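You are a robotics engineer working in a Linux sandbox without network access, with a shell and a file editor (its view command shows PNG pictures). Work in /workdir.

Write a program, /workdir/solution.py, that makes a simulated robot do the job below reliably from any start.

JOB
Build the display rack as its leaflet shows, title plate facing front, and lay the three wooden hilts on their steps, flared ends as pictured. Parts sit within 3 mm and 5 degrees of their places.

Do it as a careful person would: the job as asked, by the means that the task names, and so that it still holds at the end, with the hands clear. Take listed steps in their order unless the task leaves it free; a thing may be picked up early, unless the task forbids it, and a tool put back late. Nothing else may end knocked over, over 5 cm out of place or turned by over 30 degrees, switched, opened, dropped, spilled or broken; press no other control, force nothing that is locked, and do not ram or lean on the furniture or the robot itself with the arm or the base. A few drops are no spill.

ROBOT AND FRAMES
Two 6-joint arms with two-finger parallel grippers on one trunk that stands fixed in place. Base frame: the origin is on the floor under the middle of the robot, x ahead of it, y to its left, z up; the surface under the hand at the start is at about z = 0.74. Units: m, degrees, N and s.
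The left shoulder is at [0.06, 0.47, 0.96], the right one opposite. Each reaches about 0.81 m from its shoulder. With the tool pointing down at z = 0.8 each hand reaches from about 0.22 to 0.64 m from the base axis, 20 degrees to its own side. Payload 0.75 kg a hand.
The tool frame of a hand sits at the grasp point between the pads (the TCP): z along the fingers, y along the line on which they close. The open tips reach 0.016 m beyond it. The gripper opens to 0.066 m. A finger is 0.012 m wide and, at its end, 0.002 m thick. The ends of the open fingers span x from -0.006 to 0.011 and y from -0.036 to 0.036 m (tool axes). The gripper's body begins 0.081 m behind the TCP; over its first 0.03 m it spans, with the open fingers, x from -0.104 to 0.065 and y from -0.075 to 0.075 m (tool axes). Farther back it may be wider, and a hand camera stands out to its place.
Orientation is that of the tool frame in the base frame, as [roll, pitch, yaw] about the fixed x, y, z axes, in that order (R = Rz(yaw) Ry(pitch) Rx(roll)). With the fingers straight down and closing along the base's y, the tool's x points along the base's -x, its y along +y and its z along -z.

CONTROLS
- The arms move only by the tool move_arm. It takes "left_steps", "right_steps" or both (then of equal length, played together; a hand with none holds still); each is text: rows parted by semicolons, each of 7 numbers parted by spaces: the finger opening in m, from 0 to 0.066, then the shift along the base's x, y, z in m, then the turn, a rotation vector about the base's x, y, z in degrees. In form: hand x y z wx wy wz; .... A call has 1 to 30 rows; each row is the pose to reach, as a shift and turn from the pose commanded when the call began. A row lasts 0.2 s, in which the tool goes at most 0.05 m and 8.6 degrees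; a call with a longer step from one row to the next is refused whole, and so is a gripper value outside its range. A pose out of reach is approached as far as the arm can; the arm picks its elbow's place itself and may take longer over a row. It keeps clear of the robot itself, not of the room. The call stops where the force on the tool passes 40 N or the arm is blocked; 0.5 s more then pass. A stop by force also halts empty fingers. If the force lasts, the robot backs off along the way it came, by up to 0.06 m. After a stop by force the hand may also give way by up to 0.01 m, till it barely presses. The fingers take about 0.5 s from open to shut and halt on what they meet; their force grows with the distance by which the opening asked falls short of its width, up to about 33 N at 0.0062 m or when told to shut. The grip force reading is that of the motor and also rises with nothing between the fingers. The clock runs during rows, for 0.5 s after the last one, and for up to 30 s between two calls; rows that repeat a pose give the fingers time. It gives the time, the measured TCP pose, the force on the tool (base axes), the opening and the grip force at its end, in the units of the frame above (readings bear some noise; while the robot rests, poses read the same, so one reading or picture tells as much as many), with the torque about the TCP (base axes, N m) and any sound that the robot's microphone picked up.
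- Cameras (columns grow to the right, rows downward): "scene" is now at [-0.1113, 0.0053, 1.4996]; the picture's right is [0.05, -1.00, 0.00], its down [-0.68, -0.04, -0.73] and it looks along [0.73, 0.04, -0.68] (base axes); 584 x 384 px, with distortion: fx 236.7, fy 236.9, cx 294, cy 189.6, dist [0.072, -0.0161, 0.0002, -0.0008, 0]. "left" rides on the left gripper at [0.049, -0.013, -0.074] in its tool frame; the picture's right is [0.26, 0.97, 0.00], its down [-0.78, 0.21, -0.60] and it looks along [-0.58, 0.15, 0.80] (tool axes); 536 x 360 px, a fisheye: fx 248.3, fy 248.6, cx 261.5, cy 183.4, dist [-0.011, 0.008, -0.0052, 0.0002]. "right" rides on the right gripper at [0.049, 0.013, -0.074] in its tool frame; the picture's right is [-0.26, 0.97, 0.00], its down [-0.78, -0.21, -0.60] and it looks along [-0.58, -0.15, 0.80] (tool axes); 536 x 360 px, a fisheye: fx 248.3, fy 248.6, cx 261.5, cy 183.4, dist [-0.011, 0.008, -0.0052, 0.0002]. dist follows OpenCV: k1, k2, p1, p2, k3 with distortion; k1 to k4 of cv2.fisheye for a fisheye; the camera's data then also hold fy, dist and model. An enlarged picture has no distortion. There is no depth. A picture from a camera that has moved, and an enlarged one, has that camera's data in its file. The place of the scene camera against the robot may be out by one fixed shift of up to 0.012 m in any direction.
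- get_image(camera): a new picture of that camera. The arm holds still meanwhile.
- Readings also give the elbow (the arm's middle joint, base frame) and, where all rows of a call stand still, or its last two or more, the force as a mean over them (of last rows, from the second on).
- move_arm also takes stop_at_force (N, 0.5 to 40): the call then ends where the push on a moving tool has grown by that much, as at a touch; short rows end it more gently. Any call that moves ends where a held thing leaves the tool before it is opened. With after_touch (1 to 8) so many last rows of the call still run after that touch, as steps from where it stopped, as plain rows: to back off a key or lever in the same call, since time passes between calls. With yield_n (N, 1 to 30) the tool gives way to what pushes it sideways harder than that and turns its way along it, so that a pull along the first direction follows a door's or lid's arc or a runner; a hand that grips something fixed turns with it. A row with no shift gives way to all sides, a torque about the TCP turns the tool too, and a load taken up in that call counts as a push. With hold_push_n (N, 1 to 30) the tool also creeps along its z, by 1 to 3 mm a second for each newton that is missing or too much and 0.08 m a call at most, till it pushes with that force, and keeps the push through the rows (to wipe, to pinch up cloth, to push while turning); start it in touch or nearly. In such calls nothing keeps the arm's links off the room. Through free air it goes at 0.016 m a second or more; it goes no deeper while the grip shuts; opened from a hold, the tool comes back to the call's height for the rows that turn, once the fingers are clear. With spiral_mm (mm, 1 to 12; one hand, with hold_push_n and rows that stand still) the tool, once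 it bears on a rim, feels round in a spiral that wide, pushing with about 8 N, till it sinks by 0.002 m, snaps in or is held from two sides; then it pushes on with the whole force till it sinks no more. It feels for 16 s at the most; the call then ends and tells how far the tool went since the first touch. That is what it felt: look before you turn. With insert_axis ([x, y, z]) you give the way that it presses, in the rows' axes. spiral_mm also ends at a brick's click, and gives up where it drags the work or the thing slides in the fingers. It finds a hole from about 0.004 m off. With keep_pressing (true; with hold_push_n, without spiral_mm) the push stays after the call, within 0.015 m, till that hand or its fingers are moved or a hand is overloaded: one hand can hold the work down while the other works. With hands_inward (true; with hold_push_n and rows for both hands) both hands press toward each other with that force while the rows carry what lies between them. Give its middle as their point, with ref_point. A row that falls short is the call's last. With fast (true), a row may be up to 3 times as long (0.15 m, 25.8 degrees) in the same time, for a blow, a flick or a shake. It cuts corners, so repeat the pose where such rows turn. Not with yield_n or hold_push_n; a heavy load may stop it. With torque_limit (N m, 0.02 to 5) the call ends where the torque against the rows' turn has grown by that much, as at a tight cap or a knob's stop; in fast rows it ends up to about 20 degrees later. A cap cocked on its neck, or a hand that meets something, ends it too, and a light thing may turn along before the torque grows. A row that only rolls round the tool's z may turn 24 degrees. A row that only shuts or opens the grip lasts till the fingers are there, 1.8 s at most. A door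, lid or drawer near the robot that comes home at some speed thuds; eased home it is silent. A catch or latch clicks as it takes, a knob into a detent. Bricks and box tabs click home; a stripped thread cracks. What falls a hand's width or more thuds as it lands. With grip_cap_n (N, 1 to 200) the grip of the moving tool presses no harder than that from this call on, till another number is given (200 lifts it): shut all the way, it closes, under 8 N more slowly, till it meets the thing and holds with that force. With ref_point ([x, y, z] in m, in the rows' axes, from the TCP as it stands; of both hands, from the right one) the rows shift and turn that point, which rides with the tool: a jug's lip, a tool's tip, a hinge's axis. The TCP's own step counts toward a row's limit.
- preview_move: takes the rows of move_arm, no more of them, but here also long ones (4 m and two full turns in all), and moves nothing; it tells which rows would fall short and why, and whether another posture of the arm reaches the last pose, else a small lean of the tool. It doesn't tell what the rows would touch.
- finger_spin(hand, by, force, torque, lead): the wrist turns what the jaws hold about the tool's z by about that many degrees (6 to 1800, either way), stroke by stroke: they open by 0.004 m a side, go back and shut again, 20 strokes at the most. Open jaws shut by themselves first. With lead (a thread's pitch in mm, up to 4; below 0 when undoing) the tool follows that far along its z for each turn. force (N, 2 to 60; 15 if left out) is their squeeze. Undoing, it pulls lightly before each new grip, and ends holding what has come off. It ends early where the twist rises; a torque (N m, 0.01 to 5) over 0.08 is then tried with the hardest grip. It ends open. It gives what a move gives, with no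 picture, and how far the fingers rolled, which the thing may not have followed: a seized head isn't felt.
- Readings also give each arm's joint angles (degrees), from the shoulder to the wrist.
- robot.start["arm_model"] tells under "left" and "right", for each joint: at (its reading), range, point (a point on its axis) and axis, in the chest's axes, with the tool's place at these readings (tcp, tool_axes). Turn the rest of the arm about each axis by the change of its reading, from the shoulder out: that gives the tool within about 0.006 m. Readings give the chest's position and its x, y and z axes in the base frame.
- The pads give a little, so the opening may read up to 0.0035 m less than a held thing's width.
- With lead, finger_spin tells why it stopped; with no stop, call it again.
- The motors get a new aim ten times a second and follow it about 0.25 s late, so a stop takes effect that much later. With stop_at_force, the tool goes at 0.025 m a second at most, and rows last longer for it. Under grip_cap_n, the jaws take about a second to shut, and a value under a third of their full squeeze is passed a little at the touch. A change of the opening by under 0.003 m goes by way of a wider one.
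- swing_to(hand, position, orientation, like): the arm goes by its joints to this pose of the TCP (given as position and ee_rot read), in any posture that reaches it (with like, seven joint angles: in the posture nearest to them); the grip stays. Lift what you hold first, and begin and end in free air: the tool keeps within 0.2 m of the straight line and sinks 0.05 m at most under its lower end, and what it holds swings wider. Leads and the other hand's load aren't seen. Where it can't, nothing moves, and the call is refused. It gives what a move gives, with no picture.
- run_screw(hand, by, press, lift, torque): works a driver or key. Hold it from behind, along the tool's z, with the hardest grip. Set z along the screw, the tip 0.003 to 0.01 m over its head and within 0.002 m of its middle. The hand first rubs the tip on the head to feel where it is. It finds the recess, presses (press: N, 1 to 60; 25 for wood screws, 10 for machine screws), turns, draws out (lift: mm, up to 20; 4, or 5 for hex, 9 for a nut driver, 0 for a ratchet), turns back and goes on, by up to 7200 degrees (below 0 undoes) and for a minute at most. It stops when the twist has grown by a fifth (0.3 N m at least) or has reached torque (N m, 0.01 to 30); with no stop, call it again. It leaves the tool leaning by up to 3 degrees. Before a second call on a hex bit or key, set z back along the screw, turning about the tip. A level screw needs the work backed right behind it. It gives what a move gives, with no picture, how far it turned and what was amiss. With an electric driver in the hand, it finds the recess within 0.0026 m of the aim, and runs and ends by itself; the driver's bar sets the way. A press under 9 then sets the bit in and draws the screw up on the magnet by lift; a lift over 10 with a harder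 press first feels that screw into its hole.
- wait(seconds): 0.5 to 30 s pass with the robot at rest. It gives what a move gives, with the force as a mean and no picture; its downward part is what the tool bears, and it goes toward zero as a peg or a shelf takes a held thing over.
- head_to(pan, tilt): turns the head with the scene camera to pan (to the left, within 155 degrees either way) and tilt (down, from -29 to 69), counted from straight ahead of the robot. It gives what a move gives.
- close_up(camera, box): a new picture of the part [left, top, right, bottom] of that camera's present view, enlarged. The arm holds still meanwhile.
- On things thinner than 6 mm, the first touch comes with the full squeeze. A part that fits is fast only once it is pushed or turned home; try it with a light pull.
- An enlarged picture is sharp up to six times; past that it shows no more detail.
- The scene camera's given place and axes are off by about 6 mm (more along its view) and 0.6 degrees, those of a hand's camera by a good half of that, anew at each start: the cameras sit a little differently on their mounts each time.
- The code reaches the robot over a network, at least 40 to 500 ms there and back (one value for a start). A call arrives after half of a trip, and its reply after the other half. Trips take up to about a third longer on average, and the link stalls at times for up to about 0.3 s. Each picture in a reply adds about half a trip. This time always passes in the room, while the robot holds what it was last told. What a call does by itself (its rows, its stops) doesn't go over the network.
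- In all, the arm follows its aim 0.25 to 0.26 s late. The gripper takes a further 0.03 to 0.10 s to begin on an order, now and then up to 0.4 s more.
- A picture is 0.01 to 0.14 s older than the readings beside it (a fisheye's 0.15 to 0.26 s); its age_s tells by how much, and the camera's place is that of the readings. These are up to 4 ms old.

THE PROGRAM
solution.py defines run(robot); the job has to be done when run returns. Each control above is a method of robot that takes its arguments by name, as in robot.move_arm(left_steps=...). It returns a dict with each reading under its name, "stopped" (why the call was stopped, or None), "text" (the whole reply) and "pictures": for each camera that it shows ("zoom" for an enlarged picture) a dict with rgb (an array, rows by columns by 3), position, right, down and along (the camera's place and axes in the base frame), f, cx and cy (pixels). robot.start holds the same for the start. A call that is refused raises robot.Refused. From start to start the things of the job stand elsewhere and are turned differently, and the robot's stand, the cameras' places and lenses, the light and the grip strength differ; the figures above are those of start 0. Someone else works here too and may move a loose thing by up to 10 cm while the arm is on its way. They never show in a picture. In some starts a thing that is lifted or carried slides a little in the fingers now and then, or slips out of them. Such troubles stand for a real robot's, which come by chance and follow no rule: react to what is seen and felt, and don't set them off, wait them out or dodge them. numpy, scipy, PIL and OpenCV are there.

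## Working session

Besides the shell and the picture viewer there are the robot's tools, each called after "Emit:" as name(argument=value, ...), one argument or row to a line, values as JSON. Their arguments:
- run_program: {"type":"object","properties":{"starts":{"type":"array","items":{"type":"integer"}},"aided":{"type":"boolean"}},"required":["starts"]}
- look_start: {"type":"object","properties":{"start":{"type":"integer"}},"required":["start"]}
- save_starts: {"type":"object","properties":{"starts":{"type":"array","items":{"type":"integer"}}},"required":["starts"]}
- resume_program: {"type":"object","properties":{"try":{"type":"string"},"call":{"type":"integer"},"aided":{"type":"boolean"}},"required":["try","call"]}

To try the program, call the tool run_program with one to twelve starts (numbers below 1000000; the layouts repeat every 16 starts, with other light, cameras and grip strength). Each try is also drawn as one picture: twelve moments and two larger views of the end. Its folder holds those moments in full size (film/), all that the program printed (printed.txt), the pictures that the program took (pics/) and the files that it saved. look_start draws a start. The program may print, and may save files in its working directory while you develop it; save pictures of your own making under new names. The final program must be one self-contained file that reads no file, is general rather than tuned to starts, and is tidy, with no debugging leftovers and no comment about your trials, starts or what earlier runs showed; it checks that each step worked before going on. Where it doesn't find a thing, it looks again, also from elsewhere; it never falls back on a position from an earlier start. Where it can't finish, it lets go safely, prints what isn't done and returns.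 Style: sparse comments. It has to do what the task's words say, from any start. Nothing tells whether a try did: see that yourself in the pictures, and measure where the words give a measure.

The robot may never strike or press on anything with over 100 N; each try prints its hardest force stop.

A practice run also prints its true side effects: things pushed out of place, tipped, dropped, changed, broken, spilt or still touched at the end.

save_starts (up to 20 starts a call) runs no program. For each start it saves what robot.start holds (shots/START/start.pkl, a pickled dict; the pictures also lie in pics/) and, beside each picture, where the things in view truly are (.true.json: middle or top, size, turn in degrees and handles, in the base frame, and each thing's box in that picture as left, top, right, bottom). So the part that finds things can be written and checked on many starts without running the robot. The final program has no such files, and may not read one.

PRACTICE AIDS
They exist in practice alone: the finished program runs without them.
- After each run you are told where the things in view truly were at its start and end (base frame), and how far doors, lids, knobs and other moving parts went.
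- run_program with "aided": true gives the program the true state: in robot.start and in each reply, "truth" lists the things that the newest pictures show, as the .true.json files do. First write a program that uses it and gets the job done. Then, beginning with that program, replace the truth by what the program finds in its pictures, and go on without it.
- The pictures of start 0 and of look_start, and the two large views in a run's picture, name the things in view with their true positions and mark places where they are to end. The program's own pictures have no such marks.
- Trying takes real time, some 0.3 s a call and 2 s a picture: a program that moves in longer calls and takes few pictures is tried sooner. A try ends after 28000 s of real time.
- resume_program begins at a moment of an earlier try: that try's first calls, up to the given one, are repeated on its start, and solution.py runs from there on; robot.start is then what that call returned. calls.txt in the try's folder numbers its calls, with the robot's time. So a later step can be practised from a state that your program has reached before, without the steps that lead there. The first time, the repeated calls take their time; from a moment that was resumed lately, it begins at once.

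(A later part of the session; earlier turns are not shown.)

```bash
cd /workdir; cat exp/debug.py; cat src/f_kinds.py; cat tmp/pic.py tmp/v.py mk.py
```

```text
import pickle, time, traceback
np.set_printoptions(precision=2,suppress=True,linewidth=220)
RESUME=None; STOP_AFTER=None; MAXT=99; NT=[]
def stop_now(): raise Done
LOG=[]; STATES={}; OUT=open('trace.txt','w')
def say(*a): print(*a,file=OUT,flush=True)
class Wrap:
    def __init__(s,r,n=0): s.r=r; s.start=r.start; s.Refused=r.Refused; s.n=n; s.t=0; s.pic=0
    def __getattr__(s,n):
        def f(**k):
            o=getattr(s.r,n)(**k); s.n+=1; s.t=o.get('time',s.t); s.last=o
            LOG.append((s.n,n,k,{a:b for a,b in o.items() if a not in('pictures','text')}))
            snd=[l for l in o['text'].split('\n') if 'sound' in l.lower() or 'hear' in l.lower()]
            if snd: say('   SOUND',s.n,snd)
            return o
        return f
def overlay(view,marks,gain=1.3):
    im=np.ascontiguousarray((255*(view.rgb/255.)**(1/gain)).astype(np.uint8)[...,::-1])
    for m in marks:
        uv=view.project(apply(m.thing.world,m.P)); sup=getattr(m,'support',np.zeros(len(m)))
        for p,s in zip(uv,sup): cv2.circle(im,(int(p[0]*16),int(p[1]*16)),11,(0,255,0) if s>0.4 else (0,0,255),-1,cv2.LINE_AA,4)
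    return im
def mmdeg(d): return np.r_[d[:3]*1000,np.degrees(d[3:])].round(1)
def diff(A,B): return np.r_[(B-A)[:3,3]*1000,np.degrees(logr(B[:3,:3]@A[:3,:3].T))]
def toolinfo(T): z=T[:3,2]; return 'tilt %2.0f az %4.0f camz %.1f'%(between(z,-EZ),np.degrees(np.arctan2(z[1],z[0])),(T@nominal_mount(1))[2,2])
def patch(cls):
    def deco(f):
        old=getattr(cls,f.__name__); setattr(cls,f.__name__,lambda self,*a,**k:f(old,self,*a,**k))
    return deco
@patch(Job)
def look(old,self,arm,parts=(),goal=None):
    hosts=goal.hosts if goal else []
    t=time.process_time(); rel=[p.T for p in parts]; hb=[h.world for h in hosts]; c0=arm.camera.T
    fit=old(self,arm,parts,goal); n=self.robot.n; V=fit.views
    Q=lambda *a:' '.join('%.2f/%d'%fit.quality(*a,view=v) for v in V)
    s='  look %d %s q%s cam %s'%(n,arm.name[0],Q(),mmdeg(offset(c0,arm.camera.T))[:3])
    for p,T in zip(parts,rel): C=pose(p.kind.centre); s+=' | %s m%.2f %s %s'%(p.name,p.merit,Q(p),mmdeg(offset(T@C,p.T@C)))
    for h,T in zip(hosts,hb): s+=' | host %.2f/%d %s roll %.1f'%(*fit.quality(h),(h.T[:3,3]*1000).round(1),np.degrees(logr(h.T[:3,:3]))[0])
    say(s); cv2.imwrite('o_%04d.jpg'%n,np.hstack([np.pad(overlay(v,[m for m in fit.marks if m.view is v]),((0,max(w.size[1] for w in V)-v.size[1]),(0,0),(0,0))) for v in V]),[1,88])
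    return fit
@patch(Job)
def close_on(old,self,arm,part,grasp):
    T=part.world@grasp.T; say(' close_on',self.robot.n,arm.name,part.name,toolinfo(T),'at',(apply(grasp.T,[0.003,0,0.013])*1000).round(),'w',grasp.width,'centre',(part.centre*1000).round(1))
    try: old(self,arm,part,grasp)
    finally: say('   closed',self.robot.n,'width %.1f'%arm.width,'off',diff(T,arm.tool.world))
@patch(Job)
def set_in(old,self,arm,goal):
    T=arm.tool_for(goal.world); q=arm.solve(T,0); self.goal=goal; self.pushes=0; self.tries=0
    say(' set_in',self.robot.n,goal.name,arm.name,toolinfo(T),None if q is None else np.degrees(q).round()); part=arm.held
    old(self,arm,goal); say('   result',diff(goal.world,part.world),'merit %.2f'%part.merit)
    SUM.append('%d/%d'%(self.pushes,self.tries))
@patch(Arm)
def inch(old,self,point,targets,way):
    j=JOB[0]; g=j.goal; loc=apply(inv(self.held.world),point); due=old(self,point,targets,way); N=lambda p:g.error(shifted(g.world,p-apply(g.world,g.nose)))
    isnose=np.linalg.norm(loc-g.nose)<0.012
    e=g.error(self.held.world) if isnose else N(apply(self.held.world,loc)); ew=N(targets[-1]); ed=N(due); h=ew[0]-g.depth
    j.pushes+=len(targets)>2; j.tries+=abs(h-4.5)<0.3
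    say('   %s %d h %.1f->%.1f aim %s plan %s err %s rot %s F %s'%('slide' if not isnose else 'PUSH' if h<0 else 'inch',j.robot.n,h,e[0]-g.depth,ew[1].round(1),(ed[1]-ew[1]).round(1),(e[1]-ew[1]).round(1),diff(g.world,self.held.world)[3:].round(1),np.round(j.robot.last[self.name+'_contact_force'])))
    return due
@patch(Arm)
def stir(old,self,moves):
    j=JOB[0]; g=j.goal; old(self,moves); e=g.error(self.held.world); SUM.append('s')
    say('   STIR %d h %.1f err %s F %s'%(j.robot.n,e[0]-g.depth,e[1].round(1),np.round(j.robot.last[self.name+'_contact_force'])))
@patch(Job)
def press_home(old,self,arm,goal):
    r=old(self,arm,goal); say('   home',self.robot.n,r,diff(goal.world,arm.held.world),'w %.1f'%arm.width); return r
@patch(Job)
def slide_home(old,self,arm,goal):
    r=old(self,arm,goal); say('   home',self.robot.n,r,diff(goal.world,arm.held.world),'w %.1f'%arm.width); return r
@patch(Job)
def hand_over(old,self,giver,X,grasp): say(' hand_over',self.robot.n,(X[:3,3]*1000).round(),toolinfo(giver.tool_for(X))); SUM.append('H'); old(self,giver,X,grasp)
@patch(Job)
def put_down(old,self,*a): say(' put_down',self.robot.n); SUM.append('PUT'); old(self,*a)
@patch(Job)
def search(old,self,kind): say(' search',self.robot.n,kind.name); SUM.append('SEARCH'); old(self,kind)
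@patch(Job)
def sight(old,self,arm,part):
    r=old(self,arm,part)
    if not r: say('   NOT AS EXPECTED',part.merit); SUM.append('moved')
    return r
@patch(Job)
def recover(old,self,*a): say(' RECOVER',self.robot.n,traceback.format_exc().strip().split('\n')[-1],[a.width for a in self.arms.values()]); SUM.append('T'); NT.append(1); (len(NT)>MAXT) and stop_now(); old(self,*a)
@patch(Bench)
def hunt(old,self,*a,**k):
    n=len(self.parts); t=time.process_time(); old(self,*a,**k)
    say('  hunt %.1fs'%(time.process_time()-t),k,[(p.name,round(p.merit,2),(p.centre*1000).round().astype(int).tolist(),round(between(p.world[:3,2],EZ))) for p in self.parts[n:]])
ARM=('base','mount','error','doubt','told','bias','way','aim','q','opening','width','mount_quality')
def snapshot(j):
    b=j.bench; fr=[None,b.plinth,j.arms[1].camera,j.arms[-1].camera]+b.parts
    return dict(parts=[(p.name,p.T,fr.index(p.parent),p.placed,getattr(p,'play',None)) for p in b.parts],plinth=b.plinth.T,head=(b.head.T,b.head.cov),
        whole=dict(f=b.whole.f[0],fy=b.whole.f[1],cx=b.whole.c[0],cy=b.whole.c[1],model=b.whole.model,dist=b.whole.k,shape=b.whole.rgb.shape),
        arms={s:({k:copy.deepcopy(getattr(a,k)) for k in ARM},a.tool.T,fr.index(a.held)) for s,a in j.arms.items()},goals=[fr.index(g.part) if g.part in fr else 0 for g in j.goals])
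def restore(j,st):
    b=j.bench; K={k.name:k for k in b.kinds}; b.parts=[Part(K[p[0]],p[1],FLAT) for p in st['parts']]; fr=[None,b.plinth,j.arms[1].camera,j.arms[-1].camera]+b.parts
    for p,d in zip(b.parts,st['parts']): p.parent,p.placed,p.play,p.merit=fr[d[2]],d[3],d[4],0.8
    b.plinth.T=st['plinth']; b.head=Frame(st['head'][0]); b.head.cov=st['head'][1]; b.whole=View(dict(st['whole'],rgb=np.zeros(st['whole']['shape'],np.uint8)),b.head)
    for s,(d,T,h) in st['arms'].items():
        a=j.arms[s]; a.__dict__.update(d); a.tool.T=T; a.held=fr[h]; a.place(a.q)
        for sd,f in zip(SIDES,a.fingers): f.T=at(0,sd*a.width/2,0)
    for g,i in zip(j.goals,st['goals']):
        g.part=fr[i]
        if g.part: g.part.play=g.play
@patch(Job)
def advance(old,self,goal):
    STATES[self.robot.n]=dict(snapshot(self),time=self.robot.t); pickle.dump(STATES,open('states.pkl','wb')); say('-- state',self.robot.n,goal.name,'t=%.0f'%self.robot.t); old(self,goal)
class Done(BaseException): pass
@patch(Job)
def achieve(old,self,goal):
    if goal.part: return
    SUM.clear(); say('=====',goal.name,self.robot.n)
    try: old(self,goal)
    finally: ALL.append('%s: %s'%(goal.name.replace(' saddle of step ','').replace('right','R').replace('left','L'),' '.join(SUM)))
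    if STOP_AFTER and goal.name==STOP_AFTER: raise Done
SUM=[]; ALL=[]; JOB=[]
@patch(Job)
def __init__(old,self,robot):
    if RESUME:
        keep=Arm.anchor,Arm.calibrate; Arm.anchor=lambda s:None; Arm.calibrate=lambda s,v:None; robot.start=RESUME['start']
    old(self,robot); JOB.append(self)
    if RESUME: Arm.anchor,Arm.calibrate=keep; restore(self,RESUME['state']); self.get_bearings=lambda:None
_run=run
def run(robot):
    global RESUME
    if RESUME: RESUME=min(RESUME,key=lambda r:abs(r['time']-robot.start['time']))
    robot=Wrap(robot,RESUME['call'] if RESUME else 0); t=time.time(); robot.t=robot.start['time']
    st=dict(robot.start); st['pictures']={k:dict(p,rgb=np.zeros((8,8,3),np.uint8)) for k,p in st.get('pictures',{}).items()}; STATES['start']=RESUME['start'] if RESUME else st
    try: _run(robot)
    except Done: pass
    except Exception: say(traceback.format_exc()); print(traceback.format_exc()[-900:])
    finally:
        pickle.dump(LOG,open('log.pkl','wb')); print(' | '.join(ALL)); print('calls',robot.n,'sim %.0f real %.0f cpu %.0f'%(robot.t,time.time()-t,time.process_time()))
        if JOB: pickle.dump([(p.name,p.centre,p.world) for p in JOB[0].bench.parts],open('end.pkl','wb'))


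# ---------------------------------------------------------------- sorts of parts

class Grasp:
    """The tool's pose in a part's frame."""

    def __init__(self, T, width, cost=0.0):
        self.T, self.width, self.cost = T, width, cost
        self.opening = min(width + 14, WIDEST)

    def turned(self, S):
        return Grasp(S @ self.T, self.width, self.cost)


def backed(T, mm):
    return T @ at(0, 0, -mm)


class Kind:
    """How a part looks, how it can lie and where it can be pinched.

    colour: brightness range, redness and greenness, as logarithms against the mat.
    turns: the rotations that leave it the same. downs: directions that can point down at rest.
    pinches: point, closing axis, width, how far the tips pass the point, and cost.
    """

    def __init__(self, name, count, shape, colour, turns, downs, pinches, homes=()):
        self.name, self.count, self.shape, self.colour = name, count, shape, colour
        self.downs, self.pinches, self.homes = downs, pinches, homes
        self.turns = [pose(R=R) for R in turns]
        self.centre = (shape.points.min(0) + shape.points.max(0)) / 2
        self.radius = np.linalg.norm(shape.points - self.centre, axis=1).max()
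        self.pitch = np.clip(self.radius / 25, 1.4 * MM, 3 * MM)
        self.last_seen = np.array([0, 0.35, 0])

    def grasps(self):
        found, own, turns = [], Obstacles(self.shape.solids), np.array(self.turns)
        for (point, axis, width, depth, cost), flip, k in itertools.product(self.pinches, SIDES, range(24)):
            z = rot(axis, 15 * k) @ np.roll(axis, 1)
            T = pose(np.array(point) * MM, np.c_[np.cross(flip * axis, z), flip * axis, z]) @ at(-TIP[0], 0, depth - TIP[2])
            grasp = Grasp(T, width, cost)
            hand = fingers_at(T, width + 2) + fingers_at(backed(T, 12), grasp.opening) + [(T, PALM_SHAPES[1])]
            twins = turns @ T
            if not any(np.abs(twins - g.T).max((1, 2)).min() < 1e-4 for g in found) and own.clearance(hand, MM, 0) > 0:
                found.append(grasp)
        return found

    def resting(self, R):
        return pose(-(R @ self.centre) * [1, 1, 0] - EZ * (self.shape.points @ R[2]).min(), R)

    def rests(self, downs):
        """Poses on the plane z = 0, turned in steps that the edge search can bridge."""
        poses = []
        for down in map(unit, downs):
            period = 360 / sum(np.allclose(S[:3, :3] @ down, down) for S in self.turns)
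            count = int(np.ceil(np.radians(period) * self.radius / (3.2 * self.pitch))) if period > 20 else 1
            R = align(down, -EZ) if down[2] < 0.99 else rot(EX, 180)
            poses += [self.resting(rot(EZ, period * k / count) @ R) for k in range(count)]
        return poses

    def leanings(self):
        """More directions that may point down where the part leans on something."""
        if self.radius > 0.05:
            return [unit(d) + 0.17 * e for d in self.downs for e in (EX, -EX, EZ, -EZ) if abs(unit(d) @ e) < 0.5]
        z, turn = 1 - (np.arange(70) + 0.5) / 35, np.arange(70) * 2.39996
        found = list(map(unit, self.downs))
        for d in np.c_[np.sqrt(1 - z * z) * np.cos(turn), np.sqrt(1 - z * z) * np.sin(turn), z]:
            if min(between(S[:3, :3] @ d, other) for other in found for S in self.turns) > 15:
                found.append(d)
        return found[len(self.downs):]

    def likeness(self, rgb, mat):
        """From 0 to 1: how like this part's colour each pixel is."""
        r, g, b = np.moveaxis(np.log((rgb + 6) / (np.float32(mat) + 6)), -1, 0)
        low, high, red, green = self.colour
        light = (r + g + b) / 3
        off = ((light - np.clip(light, low, high)) / 0.2) ** 2 + ((r - b - red) / 0.26) ** 2
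        return np.exp(-0.5 * (off + ((g - (r + b) / 2 - green) / 0.14) ** 2) ** 2)


def sorts():
    def about(axis, count):
        return [rot(axis, 360 * k / count) for k in range(count)]

    def hilt(colour, look, x):
        return Kind(colour + " hilt", 1, hilt_shape(), look, about(EZ, 24), [(1, 0, -0.02)],
                    [((0, 0, -3), EY, 33, 9, 0)], [at(x, -310, 22) @ pose(R=rot(EX, 90 * s)) for s in SIDES])

    black = (-2.5, -0.75, -0.42, -0.04)
    upright = Kind("upright", 2, upright_shape(), (-0.25, 0.7, -0.04, 0.02), about(EZ, 1), [-EZ, EY, -EY],
                   [((8, 0, 38), EY, 19, 4, 0), ((-15, 0, 25), EY, 19, 4, 0.8), ((42, 0, 70), EY, 19, 4, 1.2),
                    ((-50, 0, 15), EY, 19, 4, 3.0), ((55, 0, 20), EY, 19, 4, 2.0),
                    ((50, 0, 72), EX, 50, 4, 3.0), ((-52, 0, 15), EZ, 30, 4, 3.0)],
                   [at(57.5, y, 16) for y in (215, 285)])
    rail = Kind("rail", 1, rail_shape(), (-0.4, 0.4, 0.33, 0.02), about(EZ, 2) + [rot(EX, 180), rot(EY, 180)], [-EZ, EY],
                [((s, 0, 0), axis, width, 3, cost + (s / 90) ** 2) for s in (0, 28, 42, 60, 78, 104)
                 for axis, width, cost in ((EY, 24, 0), (EZ, 13.6, 0.5))], [at(112.5, -305, 16.8, 90)])
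    peg = Kind("peg", 2, peg_shape(), black, about(EZ, 24), [-EZ, (1, 0, 0.09), EZ],
               [((0, 0, 53), EY, 14.8, 4, 0), ((0, 0, 36.5), EY, 11.3, 4, 0), ((0, 0, 22.5), EY, 20.8, 4, 0.6),
                ((0, 0, 10), EY, 7.2, 3, 0.8)])
    saddle = Kind("saddle", 6, saddle_shape(), black, about(EZ, 2), [-EZ, EY, EZ, EX, (0.684, 0, -0.73)],
                  [((0, 0, 4), EY, 16, 2, 0), ((14, 0, 7), EY, 16, 3, 0.4), ((0, 0, 10), EX, 42, 3, 0.4),
                   ((0, 0, -6), EY, 9, 2, 1.0)])
    plate = Kind("title plate", 1, plate_shape(), (-0.8, 0.7, 0.5, 0.2), about(EZ, 1), [EX, -EX],
                 [((0, 0, 20), EX, 2.9, 3, 0), ((0, 27, 19), EX, 2.9, 3, 1.0), ((0, -27, 19), EX, 2.9, 3, 1.0),
                  ((0, 20, 15), EZ, 30, 0.7, 1.0), ((0, -20, 15), EZ, 30, 0.7, 1.0)], [at(-152.5, 0, 0.5)])
    return [upright, rail, peg, saddle, plate, hilt("cream", (0.15, 0.9, -0.12, 0.0), -47.5),
            hilt("red", (-0.8, 0.1, 0.6, -0.32), 27.5), hilt("brown", (-0.9, -0.25, 0.02, -0.09), -122.5)]
import sys,glob,re,os
def picmap(run):
    """call number -> picture path (without extension)"""
    calls=[int(l.split()[0]) for l in open(run+'/calls.txt') if re.search('get_image|close_up',l)]
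    pics=[p[:-4] for p in sorted(glob.glob(run+'/pics/*.png'),key=lambda p:int(os.path.basename(p).split('_')[0])) if not os.path.basename(p).startswith('000')]
    return dict(zip(calls[-len(pics):],pics))
if __name__=='__main__':
    m=picmap(sys.argv[1]); print(' '.join(m[int(a.split(':')[0])]+'.png'+(':'+a.split(':')[1] if ':' in a else '') for a in sys.argv[2:]))
import cv2,sys,numpy as np
# v.py scale cols file:l,t,r,b ...
sc=float(sys.argv[1]); cols=int(sys.argv[2]); ims=[]
for a in sys.argv[3:]:
    f,_,c=a.partition(':'); im=cv2.imread(f)
    if c: l,t,r,b=map(int,c.split(',')); im=im[t:b,l:r]
    im=cv2.resize(im,None,fx=sc,fy=sc,interpolation=cv2.INTER_CUBIC); cv2.putText(im,f.split('/')[-1],(2,12),0,0.4,(0,255,255)); ims.append(im)
w=max(i.shape[1] for i in ims);h=max(i.shape[0] for i in ims)
M=np.zeros((h*((len(ims)+cols-1)//cols),w*cols,3),np.uint8)
for k,i in enumerate(ims): M[k//cols*h:k//cols*h+i.shape[0],k%cols*w:k%cols*w+i.shape[1]]=i
cv2.imwrite('/workdir/tmp/a.png',M)
"""./py mk.py [stop=NAME] [resume=RUN:CALL] [extra files]: debug build"""
import sys,glob,pickle,base64,zlib
s=''.join(open(f).read() for f in sorted(glob.glob('/workdir/src/*.py')))+open('/workdir/exp/debug.py').read()
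for a in sys.argv[1:]:
    if a.startswith('stop='): s+='\nSTOP_AFTER=%r\n'%a[5:]
    elif a.startswith('maxt='): s+='\nMAXT=%s\n'%a[5:]
    elif a.startswith('resume='):
        R=[]
        for x in a[7:].split(','):
            run,call=x.split(':'); S=pickle.load(open('/workdir/runs/%s/states.pkl'%run,'rb')); t=[float(l.split()[1]) for l in open('/workdir/runs/%s/calls.txt'%run) if l.split()[0]==call][0]
            R.append(dict(start=S['start'],state=S[int(call)],call=int(call),time=t))
        s+='\nimport base64,zlib\nRESUME=pickle.loads(zlib.decompress(base64.b64decode(%r)))\n'%base64.b64encode(zlib.compress(pickle.dumps(R)))
    else: s+=open(a).read()
compile(s,'solution.py','exec'); open('/workdir/solution.py','w').write(s)
```

```bash
cd /workdir; for s in 34; do echo "#### $s"; sed -n '/===== rail/,$p' runs/022_start$s/trace.txt | cut -c1-220; done
```

```text
#### 34
===== rail 158
-- state 158 rail t=300
  look 162 r q0.67/261 cam [0.2 1.3 0.5] | rail m0.76 0.76/113 [-1.1 -0.4 -2.1  0.5  0.4  0.2]
  look 164 r q0.70/207 cam [ 1.4  0.6 -0.3] | rail m0.77 0.77/113 [ 0.2 -0.3  0.5  0.   0.1  0.2]
 close_on 164 right rail tilt  1 az -119 camz -0.8 at [-42.   0.  -0.] w 24 centre [ 113.9 -306.3   15.3]
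   closed 168 width 23.0 off [-0.49 -1.17 -0.54  0.06 -0.04 -0.16]
  look 171 r q0.69/309 cam [0.1 0.8 1.9] | rail m0.81 0.81/107 [ 0.6  1.  -0.4 -0.6  0.1  0.5]
-- state 171 rail t=331
 set_in 171 rail right tilt  2 az  -75 camz -0.8 [ 43.  48.  60.  -5.  75. -44.]
  look 175 r q0.70/373 0.81/695 cam [-0.8 -0.2  0.3] | rail m0.74 0.75/99 0.74/117 [-1.4  0.7  2.1 -0.7  0.6 -0.2] | host 0.82/377 [ 14.1 -70.1  19. ] roll -0.5 | host 0.88/159 [13.2 70.5 19.2] roll -0.1
  look 179 r q0.72/343 0.82/681 cam [ 1.   0.1 -0.5] | rail m0.80 0.78/99 0.81/128 [-0.1  0.1  0.4 -0.3  0.2 -0.1] | host 0.82/377 [ 13.9 -70.   19.2] roll -0.5 | host 0.87/162 [13.2 70.5 19.3] roll -0.0
   inch 180 h 4.5->3.5 aim [ 0.8  0.  -0. ] plan [-0. -0. -0.] err [0.5 0.  0.5] rot [-0.5 -0.2  0.1] F [-6. -4.  1.]
   inch 181 h 2.0->1.8 aim [ 0.2  0.  -0. ] plan [ 0. -0. -0.] err [0.8 0.  0.1] rot [-0.5 -0.2 -0. ] F [-5. -4. -1.]
   PUSH 182 h -4.0->-4.0 aim [-0.  0. -0.] plan [0. 0. 0.] err [-0.   0.   0.4] rot [-0.5 -0.2 -0. ] F [-6. -7.  1.]
   PUSH 183 h -6.5->-6.5 aim [0. 0. 0.] plan [ 0. -0. -0.] err [0.2 0.  0. ] rot [-0.5 -0.2 -0. ] F [-7. -5.  1.]
   PUSH 184 h -9.0->-8.6 aim [-0.  0. -0.] plan [ 0. -0. -0.] err [0.4 0.  0.3] rot [-0.5 -0.2 -0.1] F [-6. -5.  0.]
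   PUSH 185 h -12.0->-10.9 aim [0. 0. 0.] plan [-0. -0. -0.] err [ 0.3 -0.  -0.1] rot [-0.5 -0.2 -0.1] F [-6. -6.  1.]
  look 187 r q0.70/375 0.82/658 cam [ 1.3 -0.7 -0.6] | rail m0.75 0.76/84 0.74/109 [ 0.   0.1  0.2  0.   0.3 -0.1] | host 0.83/387 [ 13.4 -69.7  19.2] roll -0.5 | host 0.84/170 [13.3 70.5 19.1] roll -0.0
   slide 188 h 48.4->49.0 aim [ 0.1 -0.   0. ] plan [-0.  0.  0.] err [0.9 0.  0.1] rot [-0.6 -0.3 -0. ] F [-5. -5.  2.]
   slide 189 h 37.0->36.8 aim [ 0.7 -0.  -0.1] plan [0. 0. 0.] err [0.1 0.  0.1] rot [-0.6 -0.3 -0.2] F [-6. -5.  1.]
   slide 190 h 24.8->26.2 aim [ 0.5 -0.  -0.1] plan [-0.  0.  0.] err [0.5 0.  0.3] rot [-0.7 -0.2 -0.1] F [-5. -6.  0.]
  look 192 r q0.67/327 0.80/666 cam [ 1.6 -0.6 -0.5] | rail m0.64 0.62/51 0.65/155 [ 0.1  0.   0.5 -0.1  0.  -0. ] | host 0.84/360 [ 13.1 -69.6  19.8] roll -2.6 | host 0.87/183 [13.3 70.5 19.2] roll 0.0
   slide 193 h 16.3->19.7 aim [ 0.  -0.  -0.1] plan [0. 0. 0.] err [1.5 0.  0.3] rot [-0.9  0.2 -0.3] F [ -8. -10.   4.]
   slide 194 h 7.7->17.0 aim [ 0.8 -0.  -0.1] plan [ 0. -0. -0.] err [1.2 0.  1. ] rot [-1.7  0.8 -0.5] F [-16. -19.   9.]
   slide 195 h 20.0->7.2 aim [ 0.9 -0.  -0.1] plan [ 1.4 -0.1 -1.4] err [0.3 0.  0. ] rot [-1.5  0.7 -0.4] F [ 1. -3.  9.]
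   slide 196 h 4.6->15.4 aim [1.1 0.1 1.4] plan [0. 0. 0.] err [ 2.5 -0.   0.1] rot [-2.2  1.4 -0.4] F [-19. -21.   7.]
   slide 197 h 18.4->4.4 aim [1.2 0.  1.4] plan [ 2.2 -0.1 -2.3] err [0.  0.  0.1] rot [-2.1  1.5 -0.2] F [-4. -5.  9.]
  look 199 r q0.51/215 0.69/675 cam [ 1.  -0.6 -0.3] | rail m0.71 0.61/42 0.74/198 [-0.3 -0.3 -0.4 -0.3 -0.2  0.3] | host 0.43/344 [ 13.9 -68.4  21.4] roll -4.4 | host 0.86/191 [13.7 70.6 19.5] roll -0.1
   slide 200 h 5.4->15.7 aim [ 0.2 -0.  -0.7] plan [-0.  0.  0.] err [2.5 0.1 1.5] rot [-2.   1.5 -0.4] F [-24. -23.  12.]
   slide 201 h 18.7->5.1 aim [ 0.2 -0.  -0.8] plan [ 2.4 -0.1 -1.7] err [0.1 0.  0.3] rot [-1.9  1.6 -0.4] F [-12. -13.  13.]
   slide 202 h 3.5->14.4 aim [1.  0.1 2.2] plan [ 0. -0. -0.] err [ 2.6 -0.  -0.7] rot [-2.4  2.3 -0.4] F [-28. -25.  13.]
   slide 203 h 17.4->3.3 aim [1.  0.1 2.1] plan [ 2.5 -0.1 -2.2] err [0.2 0.  0.3] rot [-2.2  2.3 -0.3] F [-11. -10.  14.]
 RECOVER 205 <run_path>.Trouble: the right arm was stopped: stopped in row 2 (right hand): the force on the tool passed its limit at 40 N (the readings are from after the stop); the commanded pose is now the measured one
-- state 205 rail t=377
 set_in 205 rail right tilt  2 az -113 camz -0.8 [ 43.  50.  57.  -3.  77. -45.]
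  look 207 r q0.63/327 0.82/725 cam [ 1.6 -0.8 -0.9] | rail m0.71 0.61/38 0.74/193 [ 0.5 -0.1  1.  -0.2  1.   0. ] | host 0.84/348 [ 14.2 -68.3  23.9] roll -7.6 | host 0.88/228 [13.2 70.7 19.2] roll -0.1
   slide 208 h 8.4->18.4 aim [-0.5 -0.   0.2] plan [-0.  0.  0.] err [2.4 0.1 1.3] rot [-3.9  2.8 -1.6] F [-17. -17.   8.]
   slide 209 h 21.3->8.3 aim [-0.7 -0.   0.1] plan [ 2.4 -0.  -1.8] err [0.4 0.  0.3] rot [-3.8  2.9 -1.5] F [-2. -3.  8.]
   slide 210 h 6.2->16.9 aim [0.4 0.1 1.5] plan [ 0. -0. -0.] err [3.1 0.1 0.6] rot [-4.4  3.7 -1.6] F [-24. -22.  12.]
   slide 211 h 19.9->5.9 aim [0.2 0.1 1.4] plan [ 2.6 -0.1 -2.2] err [-0.1  0.   0.2] rot [-4.3  3.7 -1.5] F [-5. -5. 12.]
 RECOVER 213 <run_path>.Trouble: the right arm was stopped: stopped in row 2 (right hand): the force on the tool passed its limit at 40 N (the readings are from after the stop); the commanded pose is now the measured one
```

```bash
cd /workdir; for s in 29; do echo "#### $s"; sed -n '/===== rail/,$p' runs/022_start$s/trace.txt | cut -c1-200 | sed 's/plan \[[^]]*\]//'; done
```

```text
#### 29
===== rail 90
-- state 90 rail t=178
  look 93 r q0.81/189 cam [-1.6  6.  -3.1] | rail m0.80 0.80/106 [ 1.1  0.  -1.2  2.3 -1.   0. ]
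  look 95 r q0.77/214 cam [-0.3 -1.   0.8] | rail m0.77 0.77/128 [ 0.1 -0.1  0.7 -0.   0.4 -0.1]
 close_on 95 right rail tilt 15 az   10 camz -0.6 at [-28.   0.   0.] w 24 centre [ 194.2 -284.1    6.5]
   closed 99 width 23.4 off [ 1.64 -0.69  0.75  0.39 -0.04 -0.04]
  look 102 r q0.73/166 cam [ 0.2 -0.6 -0. ] | rail m0.70 0.70/113 [ 0.6  0.1  1.  -0.1 -0.1  0.2]
-- state 102 rail t=203
 set_in 102 rail right tilt 13 az   90 camz -0.7 [ 37.  52.  51.  11.  68. -51.]
  look 105 r q0.65/429 0.76/888 cam [-1.4 -2.   2.1] | rail m0.72 0.69/118 0.74/147 [-0.5  0.1  1.6 -0.9  0.8 -0.2] | host 0.75/275 [ 13.2 -70.3  19.4] roll -0.3 | host 0.77/228 [12.9 70.6 19.8] roll 
  look 109 r q0.63/472 0.77/882 cam [-1.2 -0.3  0.7] | rail m0.76 0.74/116 0.78/155 [ 0.  -0.   0.  -0.5  0.1  0. ] | host 0.74/266 [ 13.2 -70.3  19.6] roll -0.3 | host 0.77/230 [12.9 70.6 19.9] roll 
   inch 110 h 4.5->5.1 aim [ 0.8 -0.   0. ]  err [-0.5  0.  -0. ] rot [ 0.2 -0.5  0.4] F [-8. -4.  0.]
   inch 111 h 2.0->2.3 aim [ 0.2 -0.   0. ]  err [-0.8 -0.  -0.2] rot [ 0.1 -0.4  0.4] F [-8. -4. -0.]
   PUSH 112 h -4.0->-3.0 aim [0. 0. 0.]  err [ 1.6 -0.  -0.1] rot [ 0.1 -0.5  0.4] F [-8. -6.  1.]
   PUSH 113 h -6.5->-3.5 aim [-0.  0.  0.]  err [ 1.5 -0.  -0.7] rot [ 0.  -0.4  0.4] F [-8. -6.  2.]
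   STIR 114 h -7.6 err [ 0.7 -0.  -1.3] F [ 9.  4. -4.]
   PUSH 115 h -9.0->-8.5 aim [-0. -0.  0.]  err [ 0.2 -0.1 -1.7] rot [ 0.1 -0.4  0.5] F [10.  4. -3.]
   PUSH 116 h -12.0->-10.4 aim [-0.  0.  0.]  err [-0.2 -0.1 -1.9] rot [ 0.2 -0.7  0.6] F [ 7.  3. -2.]
  look 118 r q0.67/398 0.77/856 cam [-1.4  0.3 -0. ] | rail m0.78 0.78/105 0.78/130 [ 0.1  0.  -0.3 -0.1 -0.6  0.1] | host 0.76/271 [ 13.5 -70.4  19.3] roll -0.4 | host 0.76/233 [12.8 70.7 20. ] roll 
   slide 119 h 119.3->119.3 aim [ 0.2 -0.  -0.5]  err [-0.1 -0.  -0.8] rot [ 0.8 -0.9  0.4] F [-7. -5.  1.]
   slide 120 h 107.3->107.9 aim [-0.2 -0.  -0.3]  err [ 0.1 -0.  -0.8] rot [ 0.7 -1.   0.3] F [-8. -6. -1.]
   slide 121 h 95.9->95.7 aim [-0.2 -0.  -0.2]  err [-0.3  0.   0.9] rot [ 0.6 -1.   0.3] F [-9. -6. -1.]
  look 123 r q0.67/378 0.77/828 cam [-1.   0.2  0.2] | rail m0.70 0.74/87 0.67/151 [ 0.  -0.  -0.2 -0.3  0.2 -0. ] | host 0.84/235 [ 13.5 -69.9  20.2] roll -2.5 | host 0.77/233 [12.8 70.7 19.9] roll 0
   slide 124 h 85.7->86.9 aim [ 0.2 -0.  -0.9]  err [ 0.  -0.  -0.8] rot [ 1.  -1.2  0.3] F [-8. -6. -0.]
   slide 125 h 74.9->74.7 aim [ 0.  -0.  -0.8]  err [-0.2 -0.  -0.7] rot [ 0.9 -1.2  0.3] F [-8. -7. -0.]
   slide 126 h 62.7->63.5 aim [-0.1 -0.  -0.7]  err [ 0.3 -0.  -0. ] rot [ 0.8 -1.2  0.4] F [-9. -6. -0.]
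  look 128 r q0.71/400 0.78/819 cam [1.  0.4 0.1] | rail m0.72 0.69/78 0.74/164 [-0.2  0.   0.5  0.   0.1  0. ] | host 0.88/267 [ 13.4 -69.7  20.2] roll -2.4 | host 0.77/247 [12.9 70.7 19.9] roll 0.6
   slide 129 h 51.4->51.6 aim [-0.1 -0.  -0.2]  err [-0.6  0.   0.5] rot [ 0.5 -1.2  0.3] F [-8. -7. -1.]
   slide 130 h 39.7->39.0 aim [-0.3  0.   0.1]  err [0.4 0.  0.7] rot [ 0.5 -1.3  0.4] F [-9. -8. -1.]
   slide 131 h 27.0->26.8 aim [0.  0.  0.3]  err [-0.1 -0.  -0.6] rot [ 0.5 -1.4  0.2] F [-9. -8. -0.]
  look 133 r q0.73/396 0.79/823 cam [0.4 0.4 0.1] | rail m0.76 0.72/64 0.78/164 [ 0.1 -0.  -0.2  0.1 -0.1  0.1] | host 0.90/305 [ 13.1 -69.7  20.2] roll -2.3 | host 0.76/252 [13.  70.7 20. ] roll 0.6
   slide 134 h 15.7->15.1 aim [-0.1  0.   0. ]  err [-0.6  0.   0.5] rot [ 0.3 -1.2  0.3] F [-9. -8. -0.]
  look 136 r q0.74/417 0.79/853 cam [-0.   0.2  0.2] | rail m0.75 0.73/60 0.76/169 [-0.1 -0.1  0.1  0.3  0.  -0.1] | host 0.88/326 [ 13.1 -69.6  20.2] roll -2.3 | host 0.76/254 [12.9 70.7 19.9] roll 0
   home 136 True [-0.44 -0.99  0.51  0.25 -0.89  0.18] w 22.7
  look 141 r q0.76/565 0.77/944 cam [0.7 0.6 0.1] | rail m0.79 0.86/84 0.76/222 [-1.  -0.3 -1.5  0.4 -1.8  0.1] | host 0.85/382 [ 13.  -69.9  19.7] roll -0.3 | host 0.76/276 [13.  70.7 19.5] roll 0.6
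   result [-0.18 -0.01 -0.45  2.04 -0.45  0.31] merit 0.79
-- state 141 rail t=250
  look 143 r q0.72/509 cam [-0.3  2.5  1. ] | rail m0.92 0.92/99 [-0.5 -0.1 -1.3 -0.3  0.8 -0. ]
  look 145 r q0.70/503 cam [-0.  -1.3 -1.8] | rail m0.81 0.81/108 [ 0.1  0.1 -0.2  0.2  0.2  0.1]
 close_on 145 right rail tilt 14 az   88 camz -0.6 at [-104.    0.    0.] w 24 centre [ 59.2 -68.5  63.8]
   closed 149 width 23.1 off [-0.77 -0.26 -0.46 -0.08  0.31 -0.25]
  look 150 r q0.70/418 cam [-0.2 -0.8  0.6] | rail m0.75 0.75/101 [-0.2 -0.3  1.1 -0.1  0.  -0.3]
-- state 150 rail t=263
 set_in 150 rail right tilt 15 az   90 camz -0.6 [ 36.  50.  56.  13.  65. -54.]
  look 154 r q0.71/408 0.80/987 cam [-0.2 -0.2  0.5] | rail m0.76 0.74/96 0.77/194 [ 0.4  0.2  1.9  0.2 -1.3  0.1] | host 0.81/279 [ 13.5 -69.8  19.7] roll -0.6 | host 0.76/233 [12.9 70.8 19.6] roll 0
   inch 155 h 4.5->6.2 aim [ 0.3 -0.   2. ]  err [0.6 0.  0.6] rot [ 0.9  0.2 -0.3] F [-10.  -7.   1.]
   inch 156 h 2.0->5.7 aim [ 0.7 -0.   2.4]  err [1. 0. 0.] rot [ 0.9  0.1 -0.3] F [-10.  -9.   2.]
  look 160 r q0.72/416 0.80/988 cam [-0.4 -0.2  0.1] | rail m0.77 0.73/95 0.78/194 [-0.   0.3  0.3 -0.2 -0.2  0.2] | host 0.82/279 [ 13.9 -69.8  19.6] roll -0.4 | host 0.77/233 [12.8 70.8 19.7] roll 0
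   inch 161 h 4.5->6.1 aim [ 0.3  0.  -0.4]  err [-0.3 -0.  -0.2] rot [-0.1 -0.2 -0.2] F [-8. -6.  1.]
   inch 162 h 2.0->3.5 aim [ 0.2  0.  -0.5]  err [0.3 0.  0.5] rot [-0.  -0.3 -0.1] F [-8. -6.  1.]
   PUSH 163 h -3.1->-1.8 aim [ 0.3  0.  -0.2]  err [0.1 0.  0.2] rot [-0.1 -0.3 -0.1] F [-8. -6.  2.]
   PUSH 164 h -5.6->-3.2 aim [ 0.3  0.  -0.2]  err [ 0.7  0.  -0.9] rot [-0.2 -0.2 -0.2] F [-10.  -7.   1.]
   STIR 165 h -6.5 err [ 0.6  0.  -0.8] F [-11.  -6.   3.]
   PUSH 166 h -8.1->-6.7 aim [ 0.3  0.  -0.2]  err [ 0.2  0.  -0.7] rot [-0.  -0.   0.1] F [-10.  -6.   2.]
   PUSH 167 h -11.1->-7.1 aim [ 0.3  0.  -0.2]  err [ 0.6  0.  -1.6] rot [ 0.1 -0.2 -0. ] F [3. 0. 4.]
   STIR 168 h -8.5 err [ 1.4  0.  -0.8] F [-8. -6.  5.]
  look 170 r q0.72/401 0.81/959 cam [-0.2  0.1  0.2] | rail m0.74 0.70/89 0.77/175 [-0.1  0.7  1.2 -0.2 -0.6  0.4] | host 0.81/283 [ 14.  -69.9  19.3] roll -0.4 | host 0.81/225 [12.9 71.  20.3] roll -
   slide 171 h 199.8->209.6 aim [ 0.1  0.  -0.3]  err [ 1.8  0.  -2.1] rot [-0.4 -0.2 -0. ] F [-15. -14.   8.]
   slide 172 h 212.6->199.9 aim [ 0.1  0.  -0.2]  err [ 0.2  0.  -0.4] rot [-0.3 -0.2  0.1] F [3. 0. 6.]
   slide 173 h 197.7->208.7 aim [0.8 0.  0.2]  err [ 1.7  0.  -2.4] rot [-1.1  0.5  0.2] F [-18. -16.   6.]
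   slide 174 h 211.7->197.7 aim [0.8 0.  0.3]  err [ 0.2  0.  -0.2] rot [-1.   0.5  0.3] F [-1. -1.  8.]
   slide 175 h 196.7->207.8 aim [ 1.1  0.  -1.4]  err [ 2.4  0.  -0.7] rot [-1.7  1.2  0.3] F [-24. -20.   8.]
   slide 176 h 210.8->196.7 aim [ 1.   0.  -1.3]  err [ 0.3  0.  -0.2] rot [-1.5  1.2  0.4] F [-3. -5. 10.]
  look 178 r q0.74/404 0.82/923 cam [0.4 0.  0.1] | rail m0.78 0.74/97 0.81/173 [-0.5  1.8  6.  -1.1 -3.   0.8] | host 0.89/243 [ 14.8 -69.7  20.2] roll -1.6 | host 0.81/220 [13.  71.5 21.4] roll -3.7
   slide 179 h 198.0->208.9 aim [ 0.1 -0.   1.8]  err [ 2.1  0.1 -2.3] rot [0.5 0.7 0.5] F [-27. -22.   8.]
   slide 180 h 211.8->198.0 aim [-0.1 -0.   2. ]  err [ 0.5  0.  -0.2] rot [0.6 0.7 0.5] F [-4. -4. 10.]
 RECOVER 182 <run_path>.Trouble: the right arm was stopped: stopped in row 2 (right hand): the force on the tool passed its limit at 40 N (the readings are from after the stop); the commanded pose is 
-- state 182 rail t=307
 set_in 182 rail right tilt 11 az   97 camz -0.7 [ 37.  55.  47.  10.  72. -50.]
  look 184 r q0.72/420 0.83/928 cam [-0.2 -0.   0.4] | rail m0.80 0.74/98 0.83/170 [-0.1 -0.6  1.2 -0.9 -0.6 -0.2] | host 0.86/287 [ 15.3 -69.8  21.3] roll 0.1 | host 0.83/218 [13.4 71.6 22.1] roll -3
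   slide 185 h 196.5->207.6 aim [ 0.1  0.  -0.5]  err [0.9 0.  0. ] rot [0.  0.8 0.2] F [-18. -16.   4.]
   slide 186 h 210.6->196.1 aim [ 0.   0.  -0.4]  err [0.3 0.  0.1] rot [0.1 0.8 0.3] F [-5. -4.  8.]
   slide 187 h 195.5->206.4 aim [ 0.5 -0.   1. ]  err [ 2.1  0.1 -0.8] rot [-0.5  1.4  0.4] F [-25. -22.   8.]
   slide 188 h 209.4->195.4 aim [ 0.4 -0.   1. ]  err [0.2 0.  0.1] rot [-0.4  1.4  0.4] F [-8. -8.  9.]
   slide 189 h 194.3->205.3 aim [ 1.1  0.  -0.5]  err [3.2 0.  1.1] rot [-0.7  1.8  0.2] F [-28. -24.  11.]
   slide 190 h 208.3->194.2 aim [ 1.   0.  -0.4]  err [0.1 0.  0.1] rot [-0.6  1.8  0.4] F [-4. -5. 13.]
  look 192 r q0.69/429 0.82/925 cam [ 0.2 -0.7  0.4] | rail m0.84 0.72/96 0.90/170 [-0.4  0.7  1.3  0.1 -0.5  0.4] | host 0.79/286 [ 17.6 -69.8  23.6] roll -0.6 | host 0.82/227 [14.5 71.8 23.4] roll -
   slide 193 h 194.2->201.4 aim [-0.6 -0.1  2. ]  err [ 5.5  0.2 -1.6] rot [-0.1  1.7 -0.1] F [-26. -21.   6.]
   slide 194 h 204.3->194.1 aim [-0.8 -0.1  2. ]  err [0.3 0.  0.1] rot [-0.1  1.7 -0.1] F [-3. -4.  8.]
   slide 195 h 189.3->200.8 aim [1.8 0.1 0.2]  err [3.5 0.1 0.4] rot [-0.3  1.9 -0.2] F [-27. -25.  10.]
   slide 196 h 203.7->189.1 aim [1.5 0.1 0.3]  err [0.5 0.  0.2] rot [-0.2  1.9 -0.1] F [-4. -6. 12.]
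 RECOVER 198 <run_path>.Trouble: the right arm was stopped: stopped in row 2 (right hand): the force on the tool passed its limit at 40 N (the readings are from after the stop); the commanded pose is 
```

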